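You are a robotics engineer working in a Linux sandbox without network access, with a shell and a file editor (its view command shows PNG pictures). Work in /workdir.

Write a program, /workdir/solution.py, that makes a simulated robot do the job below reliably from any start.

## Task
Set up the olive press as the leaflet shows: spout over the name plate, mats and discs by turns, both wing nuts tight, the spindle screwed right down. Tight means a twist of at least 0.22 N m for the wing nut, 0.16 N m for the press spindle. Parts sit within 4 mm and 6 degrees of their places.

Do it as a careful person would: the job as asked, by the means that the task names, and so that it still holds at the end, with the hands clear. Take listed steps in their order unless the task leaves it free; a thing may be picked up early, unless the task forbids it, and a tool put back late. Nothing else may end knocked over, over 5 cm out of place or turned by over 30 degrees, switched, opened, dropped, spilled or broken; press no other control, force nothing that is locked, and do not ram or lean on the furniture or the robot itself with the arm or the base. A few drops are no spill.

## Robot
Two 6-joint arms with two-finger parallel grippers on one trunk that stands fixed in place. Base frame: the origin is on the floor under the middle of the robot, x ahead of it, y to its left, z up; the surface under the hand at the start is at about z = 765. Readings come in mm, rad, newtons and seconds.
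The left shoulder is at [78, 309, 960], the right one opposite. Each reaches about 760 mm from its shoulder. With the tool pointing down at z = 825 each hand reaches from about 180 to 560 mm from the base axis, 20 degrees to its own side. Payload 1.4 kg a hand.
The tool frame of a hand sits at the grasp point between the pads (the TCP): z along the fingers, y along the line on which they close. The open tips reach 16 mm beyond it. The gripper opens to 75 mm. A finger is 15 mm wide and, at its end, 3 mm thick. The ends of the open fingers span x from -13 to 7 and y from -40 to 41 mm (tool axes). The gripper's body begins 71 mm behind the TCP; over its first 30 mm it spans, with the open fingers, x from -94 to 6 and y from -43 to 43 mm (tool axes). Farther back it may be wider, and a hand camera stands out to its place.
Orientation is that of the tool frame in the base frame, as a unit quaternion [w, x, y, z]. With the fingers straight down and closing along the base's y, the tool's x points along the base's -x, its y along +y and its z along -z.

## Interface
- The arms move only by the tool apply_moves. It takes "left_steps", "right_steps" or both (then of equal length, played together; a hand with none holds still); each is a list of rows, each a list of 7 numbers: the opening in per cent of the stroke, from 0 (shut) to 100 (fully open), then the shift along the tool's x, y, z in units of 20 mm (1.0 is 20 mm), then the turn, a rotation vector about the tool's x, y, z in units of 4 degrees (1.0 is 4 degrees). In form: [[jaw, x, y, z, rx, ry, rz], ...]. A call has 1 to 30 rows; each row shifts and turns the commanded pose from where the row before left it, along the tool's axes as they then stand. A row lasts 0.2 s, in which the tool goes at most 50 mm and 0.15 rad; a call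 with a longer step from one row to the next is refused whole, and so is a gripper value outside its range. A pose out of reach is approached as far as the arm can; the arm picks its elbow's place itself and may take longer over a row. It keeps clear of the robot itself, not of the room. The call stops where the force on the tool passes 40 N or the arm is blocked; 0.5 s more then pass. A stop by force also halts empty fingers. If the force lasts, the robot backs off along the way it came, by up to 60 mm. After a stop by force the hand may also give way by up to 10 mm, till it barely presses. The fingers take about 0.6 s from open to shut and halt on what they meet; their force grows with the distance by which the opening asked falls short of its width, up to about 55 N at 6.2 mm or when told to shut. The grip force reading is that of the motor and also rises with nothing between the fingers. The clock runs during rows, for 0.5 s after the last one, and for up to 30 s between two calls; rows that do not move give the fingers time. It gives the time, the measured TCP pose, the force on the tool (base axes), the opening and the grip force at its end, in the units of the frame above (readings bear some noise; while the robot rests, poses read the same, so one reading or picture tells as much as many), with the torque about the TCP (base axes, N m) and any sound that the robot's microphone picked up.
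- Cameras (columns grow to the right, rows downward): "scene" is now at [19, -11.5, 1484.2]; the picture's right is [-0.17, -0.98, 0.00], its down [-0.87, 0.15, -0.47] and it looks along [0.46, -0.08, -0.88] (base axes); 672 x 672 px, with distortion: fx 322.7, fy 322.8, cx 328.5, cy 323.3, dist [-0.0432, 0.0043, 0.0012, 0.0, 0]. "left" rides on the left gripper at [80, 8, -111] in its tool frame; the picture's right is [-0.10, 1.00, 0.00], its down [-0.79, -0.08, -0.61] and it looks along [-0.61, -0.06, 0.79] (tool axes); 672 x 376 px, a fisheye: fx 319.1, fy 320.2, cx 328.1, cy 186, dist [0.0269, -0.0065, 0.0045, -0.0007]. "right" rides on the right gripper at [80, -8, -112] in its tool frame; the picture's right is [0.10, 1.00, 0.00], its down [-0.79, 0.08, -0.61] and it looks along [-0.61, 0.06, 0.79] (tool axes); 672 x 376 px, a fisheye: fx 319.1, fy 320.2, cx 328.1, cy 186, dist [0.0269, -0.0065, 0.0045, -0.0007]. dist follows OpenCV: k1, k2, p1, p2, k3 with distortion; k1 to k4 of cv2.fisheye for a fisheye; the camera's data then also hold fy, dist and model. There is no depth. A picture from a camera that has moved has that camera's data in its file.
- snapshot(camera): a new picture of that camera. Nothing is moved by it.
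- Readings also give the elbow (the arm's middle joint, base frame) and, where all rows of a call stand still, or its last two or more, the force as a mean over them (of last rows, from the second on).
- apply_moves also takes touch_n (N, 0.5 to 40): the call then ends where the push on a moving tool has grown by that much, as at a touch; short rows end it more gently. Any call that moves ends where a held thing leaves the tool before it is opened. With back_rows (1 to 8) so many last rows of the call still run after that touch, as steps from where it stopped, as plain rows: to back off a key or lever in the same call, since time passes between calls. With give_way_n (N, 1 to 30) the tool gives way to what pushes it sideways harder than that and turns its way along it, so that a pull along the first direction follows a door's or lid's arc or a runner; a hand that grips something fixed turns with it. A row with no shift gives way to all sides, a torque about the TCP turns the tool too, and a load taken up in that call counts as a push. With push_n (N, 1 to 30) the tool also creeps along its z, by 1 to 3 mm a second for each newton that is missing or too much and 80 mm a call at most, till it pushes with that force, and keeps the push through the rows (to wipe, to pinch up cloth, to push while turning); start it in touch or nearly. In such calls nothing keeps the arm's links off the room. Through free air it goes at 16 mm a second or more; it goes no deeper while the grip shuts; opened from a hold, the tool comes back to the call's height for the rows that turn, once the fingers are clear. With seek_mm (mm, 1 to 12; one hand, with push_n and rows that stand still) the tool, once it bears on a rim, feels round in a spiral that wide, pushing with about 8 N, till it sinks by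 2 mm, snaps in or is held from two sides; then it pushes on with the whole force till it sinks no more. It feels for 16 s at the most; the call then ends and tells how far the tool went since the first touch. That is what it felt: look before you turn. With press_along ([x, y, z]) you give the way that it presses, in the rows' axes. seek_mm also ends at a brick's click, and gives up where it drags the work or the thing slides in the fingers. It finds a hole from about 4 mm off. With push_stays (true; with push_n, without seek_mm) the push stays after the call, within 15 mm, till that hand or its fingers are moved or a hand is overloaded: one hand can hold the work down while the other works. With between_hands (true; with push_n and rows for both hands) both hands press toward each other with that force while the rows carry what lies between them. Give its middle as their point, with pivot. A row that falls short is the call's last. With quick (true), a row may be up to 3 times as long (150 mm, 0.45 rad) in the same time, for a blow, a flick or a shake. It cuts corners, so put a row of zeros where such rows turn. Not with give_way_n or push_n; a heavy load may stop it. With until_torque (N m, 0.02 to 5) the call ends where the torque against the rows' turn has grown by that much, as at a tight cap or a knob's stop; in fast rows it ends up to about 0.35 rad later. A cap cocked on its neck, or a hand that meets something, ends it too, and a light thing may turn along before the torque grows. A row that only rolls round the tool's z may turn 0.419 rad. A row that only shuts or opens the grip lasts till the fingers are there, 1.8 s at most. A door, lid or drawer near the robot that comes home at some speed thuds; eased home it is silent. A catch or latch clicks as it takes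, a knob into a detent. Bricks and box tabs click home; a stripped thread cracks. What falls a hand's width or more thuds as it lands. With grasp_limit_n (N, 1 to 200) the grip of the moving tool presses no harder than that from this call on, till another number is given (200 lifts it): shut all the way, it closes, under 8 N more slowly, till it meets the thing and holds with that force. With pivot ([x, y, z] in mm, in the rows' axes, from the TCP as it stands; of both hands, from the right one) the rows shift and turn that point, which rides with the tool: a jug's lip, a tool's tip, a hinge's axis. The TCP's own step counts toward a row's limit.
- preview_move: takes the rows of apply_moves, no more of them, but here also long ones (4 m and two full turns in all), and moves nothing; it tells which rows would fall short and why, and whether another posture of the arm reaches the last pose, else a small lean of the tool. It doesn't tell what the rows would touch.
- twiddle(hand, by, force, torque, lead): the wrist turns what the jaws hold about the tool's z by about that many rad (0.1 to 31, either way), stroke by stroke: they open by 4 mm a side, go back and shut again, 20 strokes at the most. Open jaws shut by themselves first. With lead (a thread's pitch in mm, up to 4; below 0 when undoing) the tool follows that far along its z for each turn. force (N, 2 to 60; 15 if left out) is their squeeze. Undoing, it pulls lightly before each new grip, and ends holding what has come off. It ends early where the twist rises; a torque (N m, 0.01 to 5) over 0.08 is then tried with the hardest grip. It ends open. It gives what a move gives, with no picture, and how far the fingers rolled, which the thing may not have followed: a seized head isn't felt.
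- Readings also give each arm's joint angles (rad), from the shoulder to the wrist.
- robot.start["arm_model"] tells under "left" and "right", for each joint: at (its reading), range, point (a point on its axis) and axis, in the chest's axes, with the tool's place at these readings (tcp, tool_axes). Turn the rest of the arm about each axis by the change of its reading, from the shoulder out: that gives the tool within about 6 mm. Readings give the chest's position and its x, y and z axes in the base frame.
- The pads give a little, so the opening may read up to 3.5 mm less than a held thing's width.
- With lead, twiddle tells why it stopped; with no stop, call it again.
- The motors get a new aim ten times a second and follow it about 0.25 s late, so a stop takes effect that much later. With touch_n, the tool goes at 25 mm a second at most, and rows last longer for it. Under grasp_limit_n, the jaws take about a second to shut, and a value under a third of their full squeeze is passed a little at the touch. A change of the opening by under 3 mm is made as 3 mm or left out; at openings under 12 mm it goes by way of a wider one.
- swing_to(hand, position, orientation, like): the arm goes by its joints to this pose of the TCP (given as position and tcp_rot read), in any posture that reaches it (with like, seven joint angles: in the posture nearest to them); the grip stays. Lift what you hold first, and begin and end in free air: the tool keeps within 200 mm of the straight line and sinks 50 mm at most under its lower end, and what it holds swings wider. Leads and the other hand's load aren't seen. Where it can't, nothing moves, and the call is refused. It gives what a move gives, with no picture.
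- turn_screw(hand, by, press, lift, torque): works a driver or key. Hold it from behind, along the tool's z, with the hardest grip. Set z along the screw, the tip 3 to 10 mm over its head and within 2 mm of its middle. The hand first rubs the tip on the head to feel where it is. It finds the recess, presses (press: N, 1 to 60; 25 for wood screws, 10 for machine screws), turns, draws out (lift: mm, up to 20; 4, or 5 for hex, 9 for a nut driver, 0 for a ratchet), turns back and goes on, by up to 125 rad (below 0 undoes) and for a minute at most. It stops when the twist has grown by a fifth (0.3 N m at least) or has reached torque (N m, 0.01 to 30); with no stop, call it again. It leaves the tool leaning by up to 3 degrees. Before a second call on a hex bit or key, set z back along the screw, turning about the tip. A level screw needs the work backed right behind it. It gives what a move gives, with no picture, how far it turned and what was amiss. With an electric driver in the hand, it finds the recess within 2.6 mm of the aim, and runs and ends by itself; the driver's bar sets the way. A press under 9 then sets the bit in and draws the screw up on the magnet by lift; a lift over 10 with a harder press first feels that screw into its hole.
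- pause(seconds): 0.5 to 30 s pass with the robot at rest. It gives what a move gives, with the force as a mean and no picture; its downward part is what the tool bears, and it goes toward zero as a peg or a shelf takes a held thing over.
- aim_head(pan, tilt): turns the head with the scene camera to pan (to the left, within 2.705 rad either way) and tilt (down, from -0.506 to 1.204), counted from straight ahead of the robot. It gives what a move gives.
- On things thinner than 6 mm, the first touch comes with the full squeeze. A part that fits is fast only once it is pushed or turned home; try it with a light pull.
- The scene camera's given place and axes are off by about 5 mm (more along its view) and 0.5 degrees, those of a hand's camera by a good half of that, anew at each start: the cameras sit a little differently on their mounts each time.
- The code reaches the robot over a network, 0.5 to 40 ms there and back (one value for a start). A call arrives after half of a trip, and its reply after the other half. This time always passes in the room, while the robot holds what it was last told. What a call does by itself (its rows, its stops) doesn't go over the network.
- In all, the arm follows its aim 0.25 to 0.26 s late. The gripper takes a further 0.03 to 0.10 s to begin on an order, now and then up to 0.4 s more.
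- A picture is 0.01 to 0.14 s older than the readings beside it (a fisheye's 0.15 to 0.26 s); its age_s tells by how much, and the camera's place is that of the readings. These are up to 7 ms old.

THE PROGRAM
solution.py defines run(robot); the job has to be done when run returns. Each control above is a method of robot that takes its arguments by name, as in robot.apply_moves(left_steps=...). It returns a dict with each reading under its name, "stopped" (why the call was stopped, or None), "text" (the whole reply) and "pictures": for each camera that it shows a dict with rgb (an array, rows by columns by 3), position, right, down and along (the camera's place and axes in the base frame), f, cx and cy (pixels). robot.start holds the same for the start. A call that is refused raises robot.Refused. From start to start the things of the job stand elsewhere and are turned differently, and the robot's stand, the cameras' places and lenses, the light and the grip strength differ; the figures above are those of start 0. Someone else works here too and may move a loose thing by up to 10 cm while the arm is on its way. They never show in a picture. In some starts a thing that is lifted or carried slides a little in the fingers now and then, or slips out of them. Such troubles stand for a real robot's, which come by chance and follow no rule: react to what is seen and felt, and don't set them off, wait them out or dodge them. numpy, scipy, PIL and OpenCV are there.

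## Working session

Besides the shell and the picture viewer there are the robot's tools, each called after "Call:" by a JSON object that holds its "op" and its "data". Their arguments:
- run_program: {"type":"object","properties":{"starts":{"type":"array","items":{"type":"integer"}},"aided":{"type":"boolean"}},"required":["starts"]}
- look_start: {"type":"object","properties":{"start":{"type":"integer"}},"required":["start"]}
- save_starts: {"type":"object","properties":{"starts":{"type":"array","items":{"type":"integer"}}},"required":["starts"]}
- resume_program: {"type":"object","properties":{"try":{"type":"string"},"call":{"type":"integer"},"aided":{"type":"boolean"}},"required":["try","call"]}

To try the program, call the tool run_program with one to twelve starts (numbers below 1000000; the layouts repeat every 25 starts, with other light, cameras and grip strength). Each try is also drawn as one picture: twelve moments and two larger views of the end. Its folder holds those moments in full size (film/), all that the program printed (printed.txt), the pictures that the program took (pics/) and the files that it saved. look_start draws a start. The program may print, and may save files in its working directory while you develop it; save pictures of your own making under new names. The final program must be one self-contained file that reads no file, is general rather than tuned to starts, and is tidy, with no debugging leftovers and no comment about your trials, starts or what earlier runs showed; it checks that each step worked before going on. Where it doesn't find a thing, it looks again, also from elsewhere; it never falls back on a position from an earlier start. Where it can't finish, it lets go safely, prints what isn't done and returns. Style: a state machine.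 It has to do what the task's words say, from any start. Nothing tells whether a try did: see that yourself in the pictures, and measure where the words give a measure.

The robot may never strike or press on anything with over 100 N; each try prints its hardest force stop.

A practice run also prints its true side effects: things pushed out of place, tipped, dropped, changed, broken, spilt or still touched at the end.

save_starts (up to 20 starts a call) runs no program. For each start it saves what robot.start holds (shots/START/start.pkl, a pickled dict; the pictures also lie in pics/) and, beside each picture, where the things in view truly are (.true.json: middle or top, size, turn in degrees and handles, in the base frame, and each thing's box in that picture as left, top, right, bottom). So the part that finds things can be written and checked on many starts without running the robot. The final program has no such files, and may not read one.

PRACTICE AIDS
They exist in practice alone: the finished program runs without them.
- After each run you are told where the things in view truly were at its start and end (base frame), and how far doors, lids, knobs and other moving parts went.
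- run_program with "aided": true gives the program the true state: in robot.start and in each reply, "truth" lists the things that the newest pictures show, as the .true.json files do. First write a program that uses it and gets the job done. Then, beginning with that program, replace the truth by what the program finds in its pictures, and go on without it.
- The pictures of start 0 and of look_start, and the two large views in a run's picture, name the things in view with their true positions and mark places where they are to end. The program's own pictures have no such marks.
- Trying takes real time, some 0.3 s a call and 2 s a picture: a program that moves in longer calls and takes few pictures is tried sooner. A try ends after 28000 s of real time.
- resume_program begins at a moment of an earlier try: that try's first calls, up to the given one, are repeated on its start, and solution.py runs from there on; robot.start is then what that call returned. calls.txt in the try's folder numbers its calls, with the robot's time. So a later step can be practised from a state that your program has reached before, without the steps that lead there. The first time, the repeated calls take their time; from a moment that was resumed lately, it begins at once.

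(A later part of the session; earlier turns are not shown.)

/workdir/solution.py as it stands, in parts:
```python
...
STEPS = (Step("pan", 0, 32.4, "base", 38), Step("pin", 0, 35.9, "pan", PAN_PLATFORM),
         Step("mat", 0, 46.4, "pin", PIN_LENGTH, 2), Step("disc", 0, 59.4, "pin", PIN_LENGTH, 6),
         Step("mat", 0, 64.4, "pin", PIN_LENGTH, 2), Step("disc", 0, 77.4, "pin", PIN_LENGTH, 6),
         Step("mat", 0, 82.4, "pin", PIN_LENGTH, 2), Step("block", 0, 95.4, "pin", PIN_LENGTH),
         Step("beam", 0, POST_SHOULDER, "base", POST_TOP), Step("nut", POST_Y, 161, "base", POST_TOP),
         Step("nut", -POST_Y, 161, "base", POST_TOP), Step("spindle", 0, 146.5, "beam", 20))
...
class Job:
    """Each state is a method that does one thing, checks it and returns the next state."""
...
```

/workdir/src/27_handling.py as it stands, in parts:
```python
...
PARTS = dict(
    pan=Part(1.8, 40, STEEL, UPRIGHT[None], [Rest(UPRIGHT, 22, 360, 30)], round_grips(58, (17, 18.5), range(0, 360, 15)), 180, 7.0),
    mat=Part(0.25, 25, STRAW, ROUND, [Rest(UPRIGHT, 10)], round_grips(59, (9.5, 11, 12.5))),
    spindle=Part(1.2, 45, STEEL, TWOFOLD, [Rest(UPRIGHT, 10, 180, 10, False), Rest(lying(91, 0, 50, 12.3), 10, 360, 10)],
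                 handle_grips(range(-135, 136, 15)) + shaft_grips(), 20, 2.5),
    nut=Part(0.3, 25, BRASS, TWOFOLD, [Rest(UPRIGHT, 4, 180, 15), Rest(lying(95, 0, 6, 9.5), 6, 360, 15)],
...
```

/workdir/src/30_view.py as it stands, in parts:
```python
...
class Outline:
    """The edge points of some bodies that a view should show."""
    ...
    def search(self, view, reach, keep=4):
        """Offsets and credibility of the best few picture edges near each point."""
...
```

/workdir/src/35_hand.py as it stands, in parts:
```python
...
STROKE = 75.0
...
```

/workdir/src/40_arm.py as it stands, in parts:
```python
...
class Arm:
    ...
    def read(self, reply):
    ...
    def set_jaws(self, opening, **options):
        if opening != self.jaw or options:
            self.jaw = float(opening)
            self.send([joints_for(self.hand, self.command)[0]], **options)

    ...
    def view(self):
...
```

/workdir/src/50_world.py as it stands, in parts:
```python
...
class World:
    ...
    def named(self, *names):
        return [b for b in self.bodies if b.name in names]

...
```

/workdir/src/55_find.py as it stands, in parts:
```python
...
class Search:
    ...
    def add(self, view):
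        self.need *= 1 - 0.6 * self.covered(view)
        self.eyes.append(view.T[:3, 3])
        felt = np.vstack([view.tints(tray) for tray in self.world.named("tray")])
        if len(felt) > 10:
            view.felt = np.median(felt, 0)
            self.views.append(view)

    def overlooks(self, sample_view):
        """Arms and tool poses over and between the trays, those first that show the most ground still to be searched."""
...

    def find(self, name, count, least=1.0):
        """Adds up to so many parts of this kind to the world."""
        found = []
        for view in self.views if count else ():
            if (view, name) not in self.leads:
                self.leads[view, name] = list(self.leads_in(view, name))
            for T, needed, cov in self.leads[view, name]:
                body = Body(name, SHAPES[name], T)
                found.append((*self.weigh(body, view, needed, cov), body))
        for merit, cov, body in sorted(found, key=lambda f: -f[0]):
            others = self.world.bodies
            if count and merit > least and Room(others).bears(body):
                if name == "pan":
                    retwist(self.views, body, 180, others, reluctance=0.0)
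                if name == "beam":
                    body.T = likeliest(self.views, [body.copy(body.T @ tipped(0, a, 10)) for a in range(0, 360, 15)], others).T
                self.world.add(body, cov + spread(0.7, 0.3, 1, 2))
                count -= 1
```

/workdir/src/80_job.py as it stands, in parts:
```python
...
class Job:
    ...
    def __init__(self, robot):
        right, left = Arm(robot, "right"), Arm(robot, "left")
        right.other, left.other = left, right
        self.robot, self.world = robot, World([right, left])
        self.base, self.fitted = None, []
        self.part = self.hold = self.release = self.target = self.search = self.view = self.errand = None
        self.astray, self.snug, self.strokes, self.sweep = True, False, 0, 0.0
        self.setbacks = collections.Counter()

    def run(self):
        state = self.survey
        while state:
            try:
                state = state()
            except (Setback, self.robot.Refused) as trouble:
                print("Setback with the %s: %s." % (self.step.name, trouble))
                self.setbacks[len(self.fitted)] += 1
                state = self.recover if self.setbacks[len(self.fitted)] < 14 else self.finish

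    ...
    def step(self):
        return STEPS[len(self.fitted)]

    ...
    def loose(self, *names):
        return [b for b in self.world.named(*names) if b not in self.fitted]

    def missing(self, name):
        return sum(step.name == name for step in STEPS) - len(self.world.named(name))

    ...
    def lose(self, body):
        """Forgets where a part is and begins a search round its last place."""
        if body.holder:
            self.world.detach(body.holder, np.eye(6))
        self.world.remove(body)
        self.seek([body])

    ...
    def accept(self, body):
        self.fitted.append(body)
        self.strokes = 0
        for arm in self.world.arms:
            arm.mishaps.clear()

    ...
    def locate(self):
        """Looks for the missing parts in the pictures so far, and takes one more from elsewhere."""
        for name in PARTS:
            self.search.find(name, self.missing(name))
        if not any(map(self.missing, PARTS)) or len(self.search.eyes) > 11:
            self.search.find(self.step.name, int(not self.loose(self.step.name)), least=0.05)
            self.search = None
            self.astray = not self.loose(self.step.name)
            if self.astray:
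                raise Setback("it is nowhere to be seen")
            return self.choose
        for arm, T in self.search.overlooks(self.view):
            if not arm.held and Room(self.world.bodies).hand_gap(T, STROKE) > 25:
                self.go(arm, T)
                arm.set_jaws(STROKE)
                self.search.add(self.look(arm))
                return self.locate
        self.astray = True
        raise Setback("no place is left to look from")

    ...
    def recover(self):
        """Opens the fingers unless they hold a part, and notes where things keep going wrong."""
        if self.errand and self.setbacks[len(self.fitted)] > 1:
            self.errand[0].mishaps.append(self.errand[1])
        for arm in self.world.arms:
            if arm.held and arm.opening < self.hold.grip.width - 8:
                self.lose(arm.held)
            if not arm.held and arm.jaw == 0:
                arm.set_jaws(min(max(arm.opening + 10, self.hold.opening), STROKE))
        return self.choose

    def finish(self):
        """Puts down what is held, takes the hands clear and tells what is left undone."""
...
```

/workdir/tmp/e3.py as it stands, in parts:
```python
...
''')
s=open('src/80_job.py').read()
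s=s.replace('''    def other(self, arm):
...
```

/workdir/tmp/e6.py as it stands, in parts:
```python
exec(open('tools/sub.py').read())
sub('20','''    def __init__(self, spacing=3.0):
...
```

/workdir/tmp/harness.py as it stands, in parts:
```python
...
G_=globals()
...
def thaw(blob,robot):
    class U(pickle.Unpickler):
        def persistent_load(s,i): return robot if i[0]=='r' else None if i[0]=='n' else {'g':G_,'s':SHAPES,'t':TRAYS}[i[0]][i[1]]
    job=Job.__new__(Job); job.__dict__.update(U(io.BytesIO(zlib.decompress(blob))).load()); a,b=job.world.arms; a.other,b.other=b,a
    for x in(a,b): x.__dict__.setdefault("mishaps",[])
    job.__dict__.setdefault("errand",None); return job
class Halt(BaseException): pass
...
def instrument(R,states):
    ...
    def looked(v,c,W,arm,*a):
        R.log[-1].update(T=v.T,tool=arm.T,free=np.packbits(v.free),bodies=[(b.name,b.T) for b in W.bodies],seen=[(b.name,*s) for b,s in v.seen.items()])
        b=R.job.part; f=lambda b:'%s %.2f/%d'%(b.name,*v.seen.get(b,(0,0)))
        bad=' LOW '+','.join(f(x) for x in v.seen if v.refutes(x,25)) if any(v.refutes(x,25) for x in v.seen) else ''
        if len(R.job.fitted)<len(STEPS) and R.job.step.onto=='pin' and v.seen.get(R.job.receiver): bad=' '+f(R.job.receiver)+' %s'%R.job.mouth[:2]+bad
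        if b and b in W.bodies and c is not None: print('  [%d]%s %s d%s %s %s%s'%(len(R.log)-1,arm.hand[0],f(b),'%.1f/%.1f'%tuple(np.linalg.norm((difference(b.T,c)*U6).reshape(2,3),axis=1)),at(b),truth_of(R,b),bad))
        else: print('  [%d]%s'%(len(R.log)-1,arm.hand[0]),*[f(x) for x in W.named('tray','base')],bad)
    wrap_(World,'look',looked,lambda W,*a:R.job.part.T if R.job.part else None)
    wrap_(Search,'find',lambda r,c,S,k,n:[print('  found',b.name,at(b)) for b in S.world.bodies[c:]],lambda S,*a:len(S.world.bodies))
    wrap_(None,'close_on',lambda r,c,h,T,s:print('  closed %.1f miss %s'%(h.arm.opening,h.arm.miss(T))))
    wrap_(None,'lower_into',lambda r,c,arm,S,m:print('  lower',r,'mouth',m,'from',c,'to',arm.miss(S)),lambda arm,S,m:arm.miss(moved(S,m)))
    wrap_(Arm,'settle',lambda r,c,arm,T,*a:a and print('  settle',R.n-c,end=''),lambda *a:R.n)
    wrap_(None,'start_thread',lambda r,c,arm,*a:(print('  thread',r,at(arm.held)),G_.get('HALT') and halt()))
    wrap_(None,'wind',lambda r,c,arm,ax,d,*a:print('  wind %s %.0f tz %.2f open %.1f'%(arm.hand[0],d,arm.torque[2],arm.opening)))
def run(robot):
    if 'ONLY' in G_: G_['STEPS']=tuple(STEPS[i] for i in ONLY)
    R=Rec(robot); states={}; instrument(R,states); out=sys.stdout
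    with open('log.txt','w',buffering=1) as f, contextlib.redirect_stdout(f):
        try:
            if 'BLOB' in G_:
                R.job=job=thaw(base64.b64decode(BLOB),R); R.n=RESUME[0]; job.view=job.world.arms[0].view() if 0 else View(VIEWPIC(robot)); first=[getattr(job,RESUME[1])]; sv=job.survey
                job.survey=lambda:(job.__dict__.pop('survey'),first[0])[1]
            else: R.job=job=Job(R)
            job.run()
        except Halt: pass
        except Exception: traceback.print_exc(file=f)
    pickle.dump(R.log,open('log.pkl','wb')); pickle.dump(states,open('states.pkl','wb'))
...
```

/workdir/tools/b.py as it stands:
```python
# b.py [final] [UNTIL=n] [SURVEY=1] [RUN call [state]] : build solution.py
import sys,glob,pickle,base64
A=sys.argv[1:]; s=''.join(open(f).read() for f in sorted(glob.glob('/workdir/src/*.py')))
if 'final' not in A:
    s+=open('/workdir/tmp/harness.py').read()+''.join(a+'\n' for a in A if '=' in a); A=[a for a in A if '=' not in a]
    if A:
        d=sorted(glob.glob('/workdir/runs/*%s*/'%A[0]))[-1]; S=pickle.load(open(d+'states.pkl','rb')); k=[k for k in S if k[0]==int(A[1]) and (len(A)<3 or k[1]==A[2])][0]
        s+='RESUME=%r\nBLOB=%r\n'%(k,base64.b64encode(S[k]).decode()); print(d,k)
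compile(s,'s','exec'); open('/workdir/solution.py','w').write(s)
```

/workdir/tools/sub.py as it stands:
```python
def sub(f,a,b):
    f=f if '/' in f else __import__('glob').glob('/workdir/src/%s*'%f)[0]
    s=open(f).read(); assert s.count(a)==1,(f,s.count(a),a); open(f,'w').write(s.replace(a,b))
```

```bash
cd /workdir && cat > tmp/ed.py <<'E'
exec(open('tools/sub.py').read())
sub('55','''            view.felt = np.median(felt, 0)
''','''            view.felt = np.median(felt, 0)
            known = Outline(view, self.world.named("base"), self.world.named(*PARTS))
            cv2.polylines(view.free, np.int32(known.uv[:, None] + known.run[:, None] * [[-3], [3]] + 0.5), False, 0, 2)
''')
sub('80','''        for name in PARTS:
            self.search.find(name, self.missing(name))
''','''        for name in PARTS:
            self.search.find(name, self.missing(name), max(1, (self.setbacks[len(self.fitted)] - 1) * (name == self.step.name)))
''')
sub('55','def find(self, name, count, least=1.0):\n        """Adds up to so many parts of this kind to the world."""','def find(self, name, count, least):\n        """Adds up to so many parts of this kind, of at least this merit, to the world."""')
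sub('80','least=0.05','0.05')
sub('80','''                arm.set_jaws(min(max(arm.opening + 10, self.hold.opening), STROKE))
        return self.choose''','''                arm.set_jaws(min(max(arm.opening + 10, self.hold.opening), STROKE))
        if self.troubles % 3 == 0 and self.part in self.loose(self.step.name) and not (self.part.holder or self.strokes):
            self.lose(self.part)
        return self.choose''')
sub('80','''                self.setbacks[len(self.fitted)] += 1
                state = self.recover if self.setbacks[len(self.fitted)] < 14''','''                self.troubles += 1
                state = self.recover if self.troubles < 14''')
s=open('src/80_job.py').read().replace('self.setbacks[len(self.fitted)]','self.troubles').replace('self.setbacks = collections.Counter()','self.troubles = 0'); open('src/80_job.py','w').write(s)
sub('80','''        self.strokes = 0
        for arm in self.world.arms:
            arm.mishaps''','''        self.strokes = self.troubles = 0
        for arm in self.world.arms:
            arm.mishaps''')
sub('tmp/harness.py','job.__dict__.setdefault("errand",None);','job.__dict__.setdefault("errand",None); job.troubles=0;')
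E
python tmp/ed.py; python tools/b.py ONLY=8,11 HALT=1; (OMP_NUM_THREADS=1 python tools/fa.py 025 0 > tmp/o0 2>&1; OMP_NUM_THREADS=1 python tools/fa.py 025 1 > tmp/o1 2>&1 ) > /dev/null 2>&1 &
```

```text
(no output)
```

Call:
{"op": "run_program", "data": {"starts": [75,79,81,89,92,95,96,97], "aided": true}}

```text
start 75: the program ran to its end; ended at 22 s after 12 calls; force stops 0; side effects: none; picture: runs/026_start75/film.png
truly, at the start (base frame, mm): olive press base middle [511.0, -60.0, 846.0], turned -90.0 degrees; oil pan middle [345.0, 235.0, 783.0], turned -18.0 degrees; centre pin middle [346.0, 129.0, 809.0], turned -88.0 degrees; steel disc middle [536.0, 140.0, 787.0], turned -88.0 degrees; filled olive mat middle [436.0, 136.0, 791.0], turned -88.0 degrees; steel disc middle [443.0, 237.0, 787.0], turned -88.0 degrees; filled olive mat middle [538.0, 240.0, 791.0], turned -88.0 degrees; filled olive mat middle [426.0, -238.0, 791.0], turned -91.0 degrees; cross beam middle [330.0, -306.0, 791.0], turned -91.0 degrees; pressing block middle [529.0, -357.0, 786.0], turned -91.0 degrees; wing nut middle [415.0, -316.0, 784.0], turned -21.0 degrees; wing nut middle [392.0, -364.0, 784.0], turned 168.0 degrees; press spindle middle [571.0, -277.0, 786.0], turned -128.0 degrees; press part tray middle [430.0, -308.0, 780.0], turned -91.0 degrees; press part tray middle [439.0, 202.0, 778.0], turned -88.0 degrees; wire napkin holder middle [630.0, 545.0, 811.0], turned 166.0 degrees
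truly, at the end (base frame, mm): olive press base middle [511.0, -60.0, 846.0], turned -90.0 degrees; oil pan middle [345.0, 235.0, 783.0], turned -18.0 degrees; centre pin middle [346.0, 129.0, 809.0], turned -88.0 degrees; steel disc middle [536.0, 140.0, 787.0], turned -88.0 degrees; filled olive mat middle [436.0, 136.0, 791.0], turned -88.0 degrees; steel disc middle [443.0, 237.0, 787.0], turned -88.0 degrees; filled olive mat middle [538.0, 240.0, 791.0], turned -88.0 degrees; filled olive mat middle [426.0, -238.0, 791.0], turned -91.0 degrees; cross beam middle [330.0, -306.0, 791.0], turned -91.0 degrees; pressing block middle [529.0, -357.0, 786.0], turned -91.0 degrees; wing nut middle [415.0, -316.0, 784.0], turned -21.0 degrees; wing nut middle [392.0, -364.0, 784.0], turned 168.0 degrees; press spindle middle [571.0, -277.0, 786.0], turned -128.0 degrees; press part tray middle [439.0, 202.0, 778.0], turned -88.0 degrees; press part tray middle [430.0, -308.0, 780.0], turned -91.0 degrees; flower jug middle [751.0, 396.0, 866.0], turned 130.0 degrees

start 79: the program ran to its end; ended at 22 s after 12 calls; force stops 0; side effects: none; picture: runs/026_start79/film.png
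truly, at the start (base frame, mm): olive press base middle [511.0, -60.0, 846.0], turned -90.0 degrees; oil pan middle [347.0, 224.0, 783.0], turned -20.0 degrees; centre pin middle [345.0, 118.0, 809.0], turned -90.0 degrees; steel disc middle [535.0, 124.0, 787.0], turned -90.0 degrees; filled olive mat middle [435.0, 124.0, 791.0], turned -90.0 degrees; steel disc middle [445.0, 224.0, 787.0], turned -90.0 degrees; filled olive mat middle [540.0, 224.0, 791.0], turned -90.0 degrees; filled olive mat middle [426.0, -238.0, 791.0], turned -91.0 degrees; cross beam middle [330.0, -306.0, 791.0], turned -91.0 degrees; pressing block middle [529.0, -357.0, 786.0], turned -91.0 degrees; wing nut middle [445.0, -375.0, 784.0], turned 144.0 degrees; wing nut middle [395.0, -408.0, 785.0], turned 77.0 degrees; press spindle middle [564.0, -261.0, 785.0], turned -5.0 degrees; press part tray middle [430.0, -308.0, 780.0], turned -91.0 degrees; press part tray middle [440.0, 189.0, 778.0], turned -90.0 degrees; wire napkin holder middle [630.0, 545.0, 811.0], turned 166.0 degrees
truly, at the end (base frame, mm): olive press base middle [511.0, -60.0, 846.0], turned -90.0 degrees; oil pan middle [347.0, 224.0, 783.0], turned -20.0 degrees; centre pin middle [345.0, 118.0, 809.0], turned -90.0 degrees; steel disc middle [535.0, 124.0, 787.0], turned -90.0 degrees; filled olive mat middle [435.0, 124.0, 791.0], turned -90.0 degrees; steel disc middle [445.0, 224.0, 787.0], turned -90.0 degrees; filled olive mat middle [540.0, 224.0, 791.0], turned -90.0 degrees; filled olive mat middle [426.0, -238.0, 791.0], turned -91.0 degrees; cross beam middle [330.0, -306.0, 791.0], turned -91.0 degrees; pressing block middle [529.0, -357.0, 786.0], turned -91.0 degrees; wing nut middle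 [445.0, -375.0, 784.0], turned 144.0 degrees; wing nut middle [395.0, -408.0, 785.0], turned 77.0 degrees; press spindle middle [564.0, -261.0, 785.0], turned -5.0 degrees; press part tray middle [440.0, 189.0, 778.0], turned -90.0 degrees; press part tray middle [430.0, -308.0, 780.0], turned -91.0 degrees; flower jug middle [751.0, 396.0, 866.0], turned 130.0 degrees

start 81: the program ran to its end; ended at 22 s after 12 calls; force stops 0; side effects: none; picture: runs/026_start81/film.png
truly, at the start (base frame, mm): olive press base middle [511.0, -60.0, 846.0], turned -90.0 degrees; oil pan middle [332.0, 228.0, 783.0], turned -20.0 degrees; centre pin middle [330.0, 122.0, 809.0], turned -90.0 degrees; steel disc middle [520.0, 128.0, 787.0], turned -90.0 degrees; filled olive mat middle [420.0, 127.0, 791.0], turned -90.0 degrees; steel disc middle [430.0, 227.0, 787.0], turned -90.0 degrees; filled olive mat middle [525.0, 228.0, 791.0], turned -90.0 degrees; filled olive mat middle [426.0, -238.0, 791.0], turned -91.0 degrees; cross beam middle [330.0, -306.0, 791.0], turned -91.0 degrees; pressing block middle [632.0, -361.0, 778.0], turned -59.0 degrees; wing nut middle [443.0, -323.0, 784.0], turned 30.0 degrees; wing nut middle [422.0, -412.0, 784.0], turned 166.0 degrees; press spindle middle [577.0, -231.0, 786.0], turned -59.0 degrees; press part tray middle [430.0, -308.0, 780.0], turned -91.0 degrees; press part tray middle [425.0, 192.0, 778.0], turned -90.0 degrees; wire napkin holder middle [630.0, 545.0, 811.0], turned 166.0 degrees
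truly, at the end (base frame, mm): olive press base middle [511.0, -60.0, 846.0], turned -90.0 degrees; oil pan middle [332.0, 228.0, 783.0], turned -20.0 degrees; centre pin middle [330.0, 122.0, 809.0], turned -90.0 degrees; steel disc middle [520.0, 128.0, 787.0], turned -90.0 degrees; filled olive mat middle [420.0, 127.0, 791.0], turned -90.0 degrees; steel disc middle [430.0, 227.0, 787.0], turned -90.0 degrees; filled olive mat middle [525.0, 228.0, 791.0], turned -90.0 degrees; filled olive mat middle [426.0, -238.0, 791.0], turned -91.0 degrees; cross beam middle [330.0, -306.0, 791.0], turned -91.0 degrees; pressing block middle [632.0, -361.0, 778.0], turned -59.0 degrees; wing nut middle [443.0, -323.0, 784.0], turned 30.0 degrees; wing nut middle [422.0, -412.0, 784.0], turned 166.0 degrees; press spindle middle [577.0, -231.0, 786.0], turned -59.0 degrees; press part tray middle [425.0, 192.0, 778.0], turned -90.0 degrees; press part tray middle [430.0, -308.0, 780.0], turned -91.0 degrees; flower jug middle [751.0, 396.0, 866.0], turned 130.0 degrees

start 89: the program ran to its end; ended at 24 s after 13 calls; force stops 0; side effects: none; picture: runs/026_start89/film.png
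truly, at the start (base frame, mm): olive press base middle [511.0, -60.0, 846.0], turned -90.0 degrees; oil pan middle [339.0, 231.0, 783.0], turned -18.0 degrees; centre pin middle [341.0, 125.0, 809.0], turned -88.0 degrees; steel disc middle [530.0, 137.0, 787.0], turned -88.0 degrees; filled olive mat middle [430.0, 133.0, 791.0], turned -88.0 degrees; steel disc middle [437.0, 234.0, 787.0], turned -88.0 degrees; filled olive mat middle [532.0, 237.0, 791.0], turned -88.0 degrees; filled olive mat middle [426.0, -238.0, 791.0], turned -91.0 degrees; cross beam middle [330.0, -306.0, 791.0], turned -91.0 degrees; pressing block middle [628.0, -360.0, 778.0], turned 161.0 degrees; wing nut middle [391.0, -316.0, 784.0], turned 151.0 degrees; wing nut middle [406.0, -408.0, 785.0], turned -86.0 degrees; press spindle middle [570.0, -215.0, 786.0], turned -54.0 degrees; press part tray middle [433.0, 198.0, 778.0], turned -88.0 degrees; press part tray middle [430.0, -308.0, 780.0], turned -91.0 degrees
truly, at the end (base frame, mm): olive press base middle [511.0, -60.0, 846.0], turned -90.0 degrees; oil pan middle [339.0, 231.0, 783.0], turned -18.0 degrees; centre pin middle [341.0, 125.0, 809.0], turned -88.0 degrees; steel disc middle [530.0, 137.0, 787.0], turned -88.0 degrees; filled olive mat middle [430.0, 133.0, 791.0], turned -88.0 degrees; steel disc middle [437.0, 234.0, 787.0], turned -88.0 degrees; filled olive mat middle [532.0, 237.0, 791.0], turned -88.0 degrees; filled olive mat middle [426.0, -238.0, 791.0], turned -91.0 degrees; cross beam middle [330.0, -306.0, 791.0], turned -91.0 degrees; pressing block middle [628.0, -360.0, 778.0], turned 161.0 degrees; wing nut middle [391.0, -316.0, 784.0], turned 151.0 degrees; wing nut middle [406.0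, -408.0, 785.0], turned -86.0 degrees; press spindle middle [570.0, -215.0, 786.0], turned -54.0 degrees; press part tray middle [433.0, 198.0, 778.0], turned -88.0 degrees; press part tray middle [430.0, -308.0, 780.0], turned -91.0 degrees; flower jug middle [751.0, 396.0, 866.0], turned 130.0 degrees

start 92: the program ran to its end; ended at 22 s after 12 calls; force stops 0; side effects: none; picture: runs/026_start92/film.png
truly, at the start (base frame, mm): olive press base middle [511.0, -60.0, 846.0], turned -90.0 degrees; oil pan middle [338.0, 232.0, 783.0], turned -22.0 degrees; centre pin middle [333.0, 126.0, 809.0], turned -92.0 degrees; steel disc middle [523.0, 125.0, 787.0], turned -92.0 degrees; filled olive mat middle [423.0, 128.0, 791.0], turned -92.0 degrees; steel disc middle [436.0, 228.0, 787.0], turned -92.0 degrees; filled olive mat middle [531.0, 225.0, 791.0], turned -92.0 degrees; filled olive mat middle [426.0, -238.0, 791.0], turned -91.0 degrees; cross beam middle [330.0, -306.0, 791.0], turned -91.0 degrees; pressing block middle [626.0, -346.0, 778.0], turned 173.0 degrees; wing nut middle [399.0, -311.0, 784.0], turned 95.0 degrees; wing nut middle [450.0, -358.0, 784.0], turned 7.0 degrees; press spindle middle [556.0, -231.0, 785.0], turned -167.0 degrees; press part tray middle [430.0, -308.0, 780.0], turned -91.0 degrees; press part tray middle [430.0, 193.0, 778.0], turned -92.0 degrees; wire napkin holder middle [630.0, 545.0, 811.0], turned 166.0 degrees
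truly, at the end (base frame, mm): olive press base middle [511.0, -60.0, 846.0], turned -90.0 degrees; oil pan middle [338.0, 232.0, 783.0], turned -22.0 degrees; centre pin middle [333.0, 126.0, 809.0], turned -92.0 degrees; steel disc middle [523.0, 125.0, 787.0], turned -92.0 degrees; filled olive mat middle [423.0, 128.0, 791.0], turned -92.0 degrees; steel disc middle [436.0, 228.0, 787.0], turned -92.0 degrees; filled olive mat middle [531.0, 225.0, 791.0], turned -92.0 degrees; filled olive mat middle [426.0, -238.0, 791.0], turned -91.0 degrees; cross beam middle [330.0, -306.0, 791.0], turned -91.0 degrees; pressing block middle [626.0, -346.0, 778.0], turned 173.0 degrees; wing nut middle [399.0, -311.0, 784.0], turned 95.0 degrees; wing nut middle [450.0, -358.0, 784.0], turned 7.0 degrees; press spindle middle [556.0, -231.0, 785.0], turned -167.0 degrees; press part tray middle [430.0, 193.0, 778.0], turned -92.0 degrees; press part tray middle [430.0, -308.0, 780.0], turned -91.0 degrees; flower jug middle [751.0, 396.0, 866.0], turned 130.0 degrees

start 95: the program ran to its end; ended at 22 s after 12 calls; force stops 0; side effects: none; picture: runs/026_start95/film.png
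truly, at the start (base frame, mm): olive press base middle [511.0, -60.0, 846.0], turned -90.0 degrees; oil pan middle [344.0, 241.0, 783.0], turned -23.0 degrees; centre pin middle [336.0, 136.0, 809.0], turned -93.0 degrees; steel disc middle [526.0, 129.0, 787.0], turned -93.0 degrees; filled olive mat middle [426.0, 135.0, 791.0], turned -93.0 degrees; steel disc middle [442.0, 234.0, 787.0], turned -93.0 degrees; filled olive mat middle [537.0, 229.0, 791.0], turned -93.0 degrees; filled olive mat middle [426.0, -238.0, 791.0], turned -91.0 degrees; cross beam middle [293.0, -290.0, 787.0], turned -93.0 degrees; pressing block middle [529.0, -357.0, 786.0], turned -91.0 degrees; wing nut middle [494.0, -264.0, 784.0], turned -126.0 degrees; wing nut middle [466.0, -382.0, 784.0], turned -55.0 degrees; press spindle middle [567.0, -201.0, 786.0], turned -55.0 degrees; press part tray middle [430.0, -308.0, 780.0], turned -91.0 degrees; press part tray middle [435.0, 200.0, 778.0], turned -93.0 degrees; wire napkin holder middle [630.0, 545.0, 811.0], turned 166.0 degrees
truly, at the end (base frame, mm): olive press base middle [511.0, -60.0, 846.0], turned -90.0 degrees; oil pan middle [344.0, 241.0, 783.0], turned -23.0 degrees; centre pin middle [336.0, 136.0, 809.0], turned -93.0 degrees; steel disc middle [526.0, 129.0, 787.0], turned -93.0 degrees; filled olive mat middle [426.0, 135.0, 791.0], turned -93.0 degrees; steel disc middle [442.0, 234.0, 787.0], turned -93.0 degrees; filled olive mat middle [537.0, 229.0, 791.0], turned -93.0 degrees; filled olive mat middle [426.0, -238.0, 791.0], turned -91.0 degrees; cross beam middle [293.0, -290.0, 787.0], turned -93.0 degrees; pressing block middle [529.0, -357.0, 786.0], turned -91.0 degrees; wing nut middle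 [494.0, -264.0, 784.0], turned -126.0 degrees; wing nut middle [466.0, -382.0, 784.0], turned -55.0 degrees; press spindle middle [567.0, -201.0, 786.0], turned -55.0 degrees; press part tray middle [435.0, 200.0, 778.0], turned -93.0 degrees; press part tray middle [430.0, -308.0, 780.0], turned -91.0 degrees; flower jug middle [751.0, 396.0, 866.0], turned 130.0 degrees

start 96: the program ran to its end; ended at 22 s after 12 calls; force stops 0; side effects: none; picture: runs/026_start96/film.png
truly, at the start (base frame, mm): olive press base middle [511.0, -60.0, 846.0], turned -90.0 degrees; oil pan middle [326.0, 273.0, 783.0], turned -158.0 degrees; centre pin middle [331.0, 129.0, 809.0], turned -92.0 degrees; steel disc middle [521.0, 128.0, 787.0], turned -92.0 degrees; filled olive mat middle [421.0, 131.0, 791.0], turned -92.0 degrees; steel disc middle [434.0, 231.0, 787.0], turned -92.0 degrees; filled olive mat middle [529.0, 228.0, 791.0], turned -92.0 degrees; filled olive mat middle [426.0, -238.0, 791.0], turned -91.0 degrees; cross beam middle [297.0, -358.0, 790.0], turned 64.0 degrees; pressing block middle [535.0, -347.0, 786.0], turned 68.0 degrees; wing nut middle [413.0, -302.0, 784.0], turned 29.0 degrees; wing nut middle [446.0, -386.0, 784.0], turned 43.0 degrees; press spindle middle [570.0, -219.0, 786.0], turned -64.0 degrees; press part tray middle [430.0, -308.0, 780.0], turned -91.0 degrees; press part tray middle [428.0, 196.0, 778.0], turned -92.0 degrees; wire napkin holder middle [630.0, 545.0, 811.0], turned 166.0 degrees
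truly, at the end (base frame, mm): olive press base middle [511.0, -60.0, 846.0], turned -90.0 degrees; oil pan middle [326.0, 273.0, 783.0], turned -158.0 degrees; centre pin middle [331.0, 129.0, 809.0], turned -92.0 degrees; steel disc middle [521.0, 128.0, 787.0], turned -92.0 degrees; filled olive mat middle [421.0, 131.0, 791.0], turned -92.0 degrees; steel disc middle [434.0, 231.0, 787.0], turned -92.0 degrees; filled olive mat middle [529.0, 228.0, 791.0], turned -92.0 degrees; filled olive mat middle [426.0, -238.0, 791.0], turned -91.0 degrees; cross beam middle [297.0, -358.0, 790.0], turned 64.0 degrees; pressing block middle [535.0, -347.0, 786.0], turned 68.0 degrees; wing nut middle [413.0, -302.0, 784.0], turned 29.0 degrees; wing nut middle [446.0, -386.0, 784.0], turned 43.0 degrees; press spindle middle [570.0, -219.0, 786.0], turned -64.0 degrees; press part tray middle [428.0, 196.0, 778.0], turned -92.0 degrees; press part tray middle [430.0, -308.0, 780.0], turned -91.0 degrees; flower jug middle [751.0, 396.0, 866.0], turned 130.0 degrees

start 97: the program ran to its end; ended at 20 s after 12 calls; force stops 0; side effects: none; picture: runs/026_start97/film.png
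truly, at the start (base frame, mm): olive press base middle [511.0, -60.0, 846.0], turned -90.0 degrees; oil pan middle [349.0, 230.0, 783.0], turned -21.0 degrees; centre pin middle [345.0, 124.0, 809.0], turned -91.0 degrees; steel disc middle [535.0, 125.0, 787.0], turned -91.0 degrees; filled olive mat middle [435.0, 127.0, 791.0], turned -91.0 degrees; steel disc middle [447.0, 227.0, 787.0], turned -91.0 degrees; filled olive mat middle [542.0, 225.0, 791.0], turned -91.0 degrees; filled olive mat middle [426.0, -238.0, 791.0], turned -91.0 degrees; cross beam middle [330.0, -306.0, 791.0], turned -91.0 degrees; pressing block middle [544.0, -335.0, 786.0], turned 2.0 degrees; wing nut middle [407.0, -340.0, 784.0], turned -49.0 degrees; wing nut middle [467.0, -372.0, 784.0], turned 1.0 degrees; press spindle middle [575.0, -219.0, 786.0], turned -80.0 degrees; press part tray middle [430.0, -308.0, 780.0], turned -91.0 degrees; press part tray middle [441.0, 192.0, 778.0], turned -91.0 degrees; wire napkin holder middle [630.0, 545.0, 811.0], turned 166.0 degrees
truly, at the end (base frame, mm): olive press base middle [511.0, -60.0, 846.0], turned -90.0 degrees; oil pan middle [349.0, 230.0, 783.0], turned -21.0 degrees; centre pin middle [345.0, 124.0, 809.0], turned -91.0 degrees; steel disc middle [535.0, 125.0, 787.0], turned -91.0 degrees; filled olive mat middle [435.0, 127.0, 791.0], turned -91.0 degrees; steel disc middle [447.0, 227.0, 787.0], turned -91.0 degrees; filled olive mat middle [542.0, 225.0, 791.0], turned -91.0 degrees; filled olive mat middle [426.0, -238.0, 791.0], turned -91.0 degrees; cross beam middle [330.0, -306.0, 791.0], turned -91.0 degrees; pressing block middle [544.0, -335.0, 786.0], turned 2.0 degrees; wing nut middle [407.0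, -340.0, 784.0], turned -49.0 degrees; wing nut middle [467.0, -372.0, 784.0], turned 1.0 degrees; press spindle middle [575.0, -219.0, 786.0], turned -80.0 degrees; press part tray middle [441.0, 192.0, 778.0], turned -91.0 degrees; press part tray middle [430.0, -308.0, 780.0], turned -91.0 degrees; flower jug middle [751.0, 396.0, 866.0], turned 130.0 degrees
```

```bash
cd /workdir && tail -12 runs/026_start75/log.txt; cat tmp/o0
```

```text
    ~~~~~~~^^
  File "solution.py", line 1784, in run
    state = state()
  File "solution.py", line 2197, in w
    r=f(*a,**k)
  File "solution.py", line 1958, in locate
    self.search.find(name, self.missing(name), max(1, (self.troubles - 1) * (name == self.step.name)))
    ~~~~~~~~~~~~~~~~^^^^^^^^^^^^^^^^^^^^^^^^^^^^^^^^^^^^^^^^^^^^^^^^^^^^^^^^^^^^^^^^^^^^^^^^^^^^^^^^^^
  File "solution.py", line 2198, in w
    if after: after(r,c,*a)
              ~~~~~^^^^^^^^
TypeError: instrument.<locals>.<lambda>() takes 5 positional arguments but 6 were given
50  5  spindle 1.8 F0.7[515, -235, 793]  beam 4.1 F0.6[271, 356, 793]  disc 1.9 F0.0
54  5  spindle 2.6 F1.8[554, -332, 796]  disc 0.0 F0.0
56  6  spindle 2.8 F1.8[515, -270, 792]  block 1.2 F0.0  disc 0.0 F0.1
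```

```bash
cd /workdir && cat > tmp/ed.py <<'E'
exec(open('tools/sub.py').read())
sub('tmp/harness.py',"lambda r,c,S,k,n:","lambda r,c,S,*a:")
sub('tmp/harness.py',"if 'ONLY' in G_: G_['STEPS']","if 'ONLY' in G_: ALL=STEPS; Job.missing=lambda s,n:sum(t.name==n for t in ALL)-len(s.world.named(n)); G_['STEPS']")
E
python tmp/ed.py; python tools/b.py ONLY=8,11 HALT=1; python -m pyflakes solution.py 2>&1 | head
```

```text
python3.13: No module named pyflakes
```

Call:
{"op": "run_program", "data": {"starts": [75,79,81,89,92,96], "aided": true}}

```text
start 75: the program ran to its end; ended at 187 s after 69 calls; force stops 0; side effects: press screw is still touched; picture: runs/027_start75/film.png
truly, at the start (base frame, mm): olive press base middle [511.0, -60.0, 846.0], turned -90.0 degrees; oil pan middle [345.0, 235.0, 783.0], turned -18.0 degrees; centre pin middle [346.0, 129.0, 809.0], turned -88.0 degrees; steel disc middle [536.0, 140.0, 787.0], turned -88.0 degrees; filled olive mat middle [436.0, 136.0, 791.0], turned -88.0 degrees; steel disc middle [443.0, 237.0, 787.0], turned -88.0 degrees; filled olive mat middle [538.0, 240.0, 791.0], turned -88.0 degrees; filled olive mat middle [426.0, -238.0, 791.0], turned -91.0 degrees; cross beam middle [330.0, -306.0, 791.0], turned -91.0 degrees; pressing block middle [529.0, -357.0, 786.0], turned -91.0 degrees; wing nut middle [415.0, -316.0, 784.0], turned -21.0 degrees; wing nut middle [392.0, -364.0, 784.0], turned 168.0 degrees; press spindle middle [571.0, -277.0, 786.0], turned -128.0 degrees; press part tray middle [430.0, -308.0, 780.0], turned -91.0 degrees; press part tray middle [439.0, 202.0, 778.0], turned -88.0 degrees; wire napkin holder middle [630.0, 545.0, 811.0], turned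 166.0 degrees
truly, at the end (base frame, mm): olive press base middle [511.0, -60.0, 846.0], turned -90.0 degrees; oil pan middle [345.0, 235.0, 783.0], turned -18.0 degrees; centre pin middle [346.0, 129.0, 809.0], turned -88.0 degrees; steel disc middle [536.0, 140.0, 787.0], turned -88.0 degrees; filled olive mat middle [436.0, 136.0, 791.0], turned -88.0 degrees; steel disc middle [443.0, 237.0, 787.0], turned -88.0 degrees; filled olive mat middle [538.0, 240.0, 791.0], turned -88.0 degrees; filled olive mat middle [426.0, -238.0, 791.0], turned -91.0 degrees; cross beam middle [512.0, -60.0, 907.0], turned -90.0 degrees; pressing block middle [529.0, -357.0, 786.0], turned -91.0 degrees; wing nut middle [415.0, -316.0, 784.0], turned -21.0 degrees; wing nut middle [392.0, -364.0, 784.0], turned 168.0 degrees; press spindle middle [511.0, -60.0, 942.0], turned 110.0 degrees; press part tray middle [439.0, 202.0, 778.0], turned -88.0 degrees; olive press leaflet middle [738.0, -52.0, 898.0], turned -91.0 degrees; press part tray middle [430.0, -308.0, 780.0], turned -91.0 degrees

start 79: the program ran to its end; ended at 329 s after 119 calls; force stops 0; side effects: press screw is still touched; picture: runs/027_start79/film.png
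truly, at the start (base frame, mm): olive press base middle [511.0, -60.0, 846.0], turned -90.0 degrees; oil pan middle [347.0, 224.0, 783.0], turned -20.0 degrees; centre pin middle [345.0, 118.0, 809.0], turned -90.0 degrees; steel disc middle [535.0, 124.0, 787.0], turned -90.0 degrees; filled olive mat middle [435.0, 124.0, 791.0], turned -90.0 degrees; steel disc middle [445.0, 224.0, 787.0], turned -90.0 degrees; filled olive mat middle [540.0, 224.0, 791.0], turned -90.0 degrees; filled olive mat middle [426.0, -238.0, 791.0], turned -91.0 degrees; cross beam middle [330.0, -306.0, 791.0], turned -91.0 degrees; pressing block middle [529.0, -357.0, 786.0], turned -91.0 degrees; wing nut middle [445.0, -375.0, 784.0], turned 144.0 degrees; wing nut middle [395.0, -408.0, 785.0], turned 77.0 degrees; press spindle middle [564.0, -261.0, 785.0], turned -5.0 degrees; press part tray middle [430.0, -308.0, 780.0], turned -91.0 degrees; press part tray middle [440.0, 189.0, 778.0], turned -90.0 degrees; wire napkin holder middle [630.0, 545.0, 811.0], turned 166.0 degrees
truly, at the end (base frame, mm): olive press base middle [511.0, -60.0, 846.0], turned -90.0 degrees; oil pan middle [347.0, 224.0, 783.0], turned -20.0 degrees; centre pin middle [345.0, 118.0, 809.0], turned -90.0 degrees; steel disc middle [535.0, 124.0, 787.0], turned -90.0 degrees; filled olive mat middle [435.0, 124.0, 791.0], turned -90.0 degrees; steel disc middle [445.0, 224.0, 787.0], turned -90.0 degrees; filled olive mat middle [540.0, 224.0, 791.0], turned -90.0 degrees; filled olive mat middle [426.0, -238.0, 791.0], turned -91.0 degrees; cross beam middle [512.0, -60.0, 907.0], turned -90.0 degrees; pressing block middle [529.0, -357.0, 786.0], turned -91.0 degrees; wing nut middle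 [445.0, -375.0, 784.0], turned 144.0 degrees; wing nut middle [395.0, -408.0, 785.0], turned 77.0 degrees; press spindle middle [512.0, -60.0, 942.0], turned 21.0 degrees; olive press leaflet middle [738.0, -43.0, 898.0], turned -84.0 degrees; press part tray middle [430.0, -308.0, 780.0], turned -91.0 degrees; press part tray middle [440.0, 189.0, 778.0], turned -90.0 degrees

start 81: the program ran to its end; ended at 287 s after 109 calls; force stops 0; side effects: press screw is still touched; picture: runs/027_start81/film.png
truly, at the start (base frame, mm): olive press base middle [511.0, -60.0, 846.0], turned -90.0 degrees; oil pan middle [332.0, 228.0, 783.0], turned -20.0 degrees; centre pin middle [330.0, 122.0, 809.0], turned -90.0 degrees; steel disc middle [520.0, 128.0, 787.0], turned -90.0 degrees; filled olive mat middle [420.0, 127.0, 791.0], turned -90.0 degrees; steel disc middle [430.0, 227.0, 787.0], turned -90.0 degrees; filled olive mat middle [525.0, 228.0, 791.0], turned -90.0 degrees; filled olive mat middle [426.0, -238.0, 791.0], turned -91.0 degrees; cross beam middle [330.0, -306.0, 791.0], turned -91.0 degrees; pressing block middle [632.0, -361.0, 778.0], turned -59.0 degrees; wing nut middle [443.0, -323.0, 784.0], turned 30.0 degrees; wing nut middle [422.0, -412.0, 784.0], turned 166.0 degrees; press spindle middle [577.0, -231.0, 786.0], turned -59.0 degrees; press part tray middle [430.0, -308.0, 780.0], turned -91.0 degrees; press part tray middle [425.0, 192.0, 778.0], turned -90.0 degrees; wire napkin holder middle [630.0, 545.0, 811.0], turned 166.0 degrees
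truly, at the end (base frame, mm): olive press base middle [511.0, -60.0, 846.0], turned -90.0 degrees; oil pan middle [332.0, 228.0, 783.0], turned -20.0 degrees; centre pin middle [330.0, 122.0, 809.0], turned -90.0 degrees; steel disc middle [520.0, 128.0, 787.0], turned -90.0 degrees; filled olive mat middle [420.0, 127.0, 791.0], turned -90.0 degrees; steel disc middle [430.0, 227.0, 787.0], turned -90.0 degrees; filled olive mat middle [525.0, 228.0, 791.0], turned -90.0 degrees; filled olive mat middle [426.0, -238.0, 791.0], turned -91.0 degrees; cross beam middle [512.0, -60.0, 907.0], turned -90.0 degrees; pressing block middle [632.0, -361.0, 778.0], turned -59.0 degrees; wing nut middle [443.0, -323.0, 784.0], turned 30.0 degrees; wing nut middle [422.0, -412.0, 784.0], turned 166.0 degrees; press spindle middle [512.0, -60.0, 942.0], turned 61.0 degrees; press part tray middle [425.0, 192.0, 778.0], turned -90.0 degrees; olive press leaflet middle [721.0, -65.0, 898.0], turned -91.0 degrees; press part tray middle [430.0, -308.0, 780.0], turned -91.0 degrees

start 89: the program ran to its end; ended at 270 s after 90 calls; force stops 0; side effects: press screw is still touched; picture: runs/027_start89/film.png
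truly, at the start (base frame, mm): olive press base middle [511.0, -60.0, 846.0], turned -90.0 degrees; oil pan middle [339.0, 231.0, 783.0], turned -18.0 degrees; centre pin middle [341.0, 125.0, 809.0], turned -88.0 degrees; steel disc middle [530.0, 137.0, 787.0], turned -88.0 degrees; filled olive mat middle [430.0, 133.0, 791.0], turned -88.0 degrees; steel disc middle [437.0, 234.0, 787.0], turned -88.0 degrees; filled olive mat middle [532.0, 237.0, 791.0], turned -88.0 degrees; filled olive mat middle [426.0, -238.0, 791.0], turned -91.0 degrees; cross beam middle [330.0, -306.0, 791.0], turned -91.0 degrees; pressing block middle [628.0, -360.0, 778.0], turned 161.0 degrees; wing nut middle [391.0, -316.0, 784.0], turned 151.0 degrees; wing nut middle [406.0, -408.0, 785.0], turned -86.0 degrees; press spindle middle [570.0, -215.0, 786.0], turned -54.0 degrees; press part tray middle [433.0, 198.0, 778.0], turned -88.0 degrees; press part tray middle [430.0, -308.0, 780.0], turned -91.0 degrees
truly, at the end (base frame, mm): olive press base middle [511.0, -60.0, 846.0], turned -90.0 degrees; oil pan middle [339.0, 231.0, 783.0], turned -18.0 degrees; centre pin middle [341.0, 125.0, 809.0], turned -88.0 degrees; steel disc middle [530.0, 137.0, 787.0], turned -88.0 degrees; filled olive mat middle [430.0, 133.0, 791.0], turned -88.0 degrees; steel disc middle [437.0, 234.0, 787.0], turned -88.0 degrees; filled olive mat middle [532.0, 237.0, 791.0], turned -88.0 degrees; filled olive mat middle [426.0, -238.0, 791.0], turned -91.0 degrees; cross beam middle [512.0, -59.0, 907.0], turned -90.0 degrees; pressing block middle [628.0, -360.0, 778.0], turned 161.0 degrees; press spindle middle [512.0, -59.0, 942.0], turned 62.0 degrees; press part tray middle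 [433.0, 198.0, 778.0], turned -88.0 degrees; olive press leaflet middle [735.0, -81.0, 898.0], turned -92.0 degrees; press part tray middle [430.0, -308.0, 780.0], turned -91.0 degrees

start 92: the program ran to its end; ended at 254 s after 88 calls; force stops 0; side effects: press screw is still touched; picture: runs/027_start92/film.png
truly, at the start (base frame, mm): olive press base middle [511.0, -60.0, 846.0], turned -90.0 degrees; oil pan middle [338.0, 232.0, 783.0], turned -22.0 degrees; centre pin middle [333.0, 126.0, 809.0], turned -92.0 degrees; steel disc middle [523.0, 125.0, 787.0], turned -92.0 degrees; filled olive mat middle [423.0, 128.0, 791.0], turned -92.0 degrees; steel disc middle [436.0, 228.0, 787.0], turned -92.0 degrees; filled olive mat middle [531.0, 225.0, 791.0], turned -92.0 degrees; filled olive mat middle [426.0, -238.0, 791.0], turned -91.0 degrees; cross beam middle [330.0, -306.0, 791.0], turned -91.0 degrees; pressing block middle [626.0, -346.0, 778.0], turned 173.0 degrees; wing nut middle [399.0, -311.0, 784.0], turned 95.0 degrees; wing nut middle [450.0, -358.0, 784.0], turned 7.0 degrees; press spindle middle [556.0, -231.0, 785.0], turned -167.0 degrees; press part tray middle [430.0, -308.0, 780.0], turned -91.0 degrees; press part tray middle [430.0, 193.0, 778.0], turned -92.0 degrees; wire napkin holder middle [630.0, 545.0, 811.0], turned 166.0 degrees
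truly, at the end (base frame, mm): olive press base middle [511.0, -60.0, 846.0], turned -90.0 degrees; oil pan middle [338.0, 232.0, 783.0], turned -22.0 degrees; centre pin middle [333.0, 126.0, 809.0], turned -92.0 degrees; steel disc middle [523.0, 125.0, 787.0], turned -92.0 degrees; filled olive mat middle [423.0, 128.0, 791.0], turned -92.0 degrees; steel disc middle [436.0, 228.0, 787.0], turned -92.0 degrees; filled olive mat middle [531.0, 225.0, 791.0], turned -92.0 degrees; filled olive mat middle [426.0, -238.0, 791.0], turned -91.0 degrees; cross beam middle [512.0, -59.0, 907.0], turned -90.0 degrees; pressing block middle [626.0, -346.0, 778.0], turned 173.0 degrees; wing nut middle [399.0, -311.0, 784.0], turned 95.0 degrees; wing nut middle [450.0, -358.0, 784.0], turned 7.0 degrees; press spindle middle [512.0, -59.0, 942.0], turned 101.0 degrees; olive press leaflet middle [728.0, -46.0, 898.0], turned -93.0 degrees; press part tray middle [430.0, 193.0, 778.0], turned -92.0 degrees; press part tray middle [430.0, -308.0, 780.0], turned -91.0 degrees

start 96: the program ran to its end; ended at 235 s after 87 calls; force stops 0; side effects: press screw is still touched; picture: runs/027_start96/film.png
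truly, at the start (base frame, mm): olive press base middle [511.0, -60.0, 846.0], turned -90.0 degrees; oil pan middle [326.0, 273.0, 783.0], turned -158.0 degrees; centre pin middle [331.0, 129.0, 809.0], turned -92.0 degrees; steel disc middle [521.0, 128.0, 787.0], turned -92.0 degrees; filled olive mat middle [421.0, 131.0, 791.0], turned -92.0 degrees; steel disc middle [434.0, 231.0, 787.0], turned -92.0 degrees; filled olive mat middle [529.0, 228.0, 791.0], turned -92.0 degrees; filled olive mat middle [426.0, -238.0, 791.0], turned -91.0 degrees; cross beam middle [297.0, -358.0, 790.0], turned 64.0 degrees; pressing block middle [535.0, -347.0, 786.0], turned 68.0 degrees; wing nut middle [413.0, -302.0, 784.0], turned 29.0 degrees; wing nut middle [446.0, -386.0, 784.0], turned 43.0 degrees; press spindle middle [570.0, -219.0, 786.0], turned -64.0 degrees; press part tray middle [430.0, -308.0, 780.0], turned -91.0 degrees; press part tray middle [428.0, 196.0, 778.0], turned -92.0 degrees; wire napkin holder middle [630.0, 545.0, 811.0], turned 166.0 degrees
truly, at the end (base frame, mm): olive press base middle [511.0, -60.0, 846.0], turned -90.0 degrees; oil pan middle [326.0, 273.0, 783.0], turned -158.0 degrees; centre pin middle [331.0, 129.0, 809.0], turned -92.0 degrees; steel disc middle [521.0, 128.0, 787.0], turned -92.0 degrees; filled olive mat middle [421.0, 131.0, 791.0], turned -92.0 degrees; steel disc middle [434.0, 231.0, 787.0], turned -92.0 degrees; filled olive mat middle [529.0, 228.0, 791.0], turned -92.0 degrees; filled olive mat middle [426.0, -238.0, 791.0], turned -91.0 degrees; cross beam middle [510.0, -60.0, 907.0], turned 90.0 degrees; pressing block middle [535.0, -347.0, 786.0], turned 68.0 degrees; wing nut middle [413.0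, -302.0, 784.0], turned 29.0 degrees; wing nut middle [446.0, -386.0, 784.0], turned 43.0 degrees; press spindle middle [510.0, -60.0, 942.0], turned 39.0 degrees; olive press leaflet middle [722.0, -57.0, 898.0], turned -90.0 degrees; press part tray middle [430.0, -308.0, 780.0], turned -91.0 degrees; press part tray middle [428.0, 196.0, 778.0], turned -92.0 degrees
```

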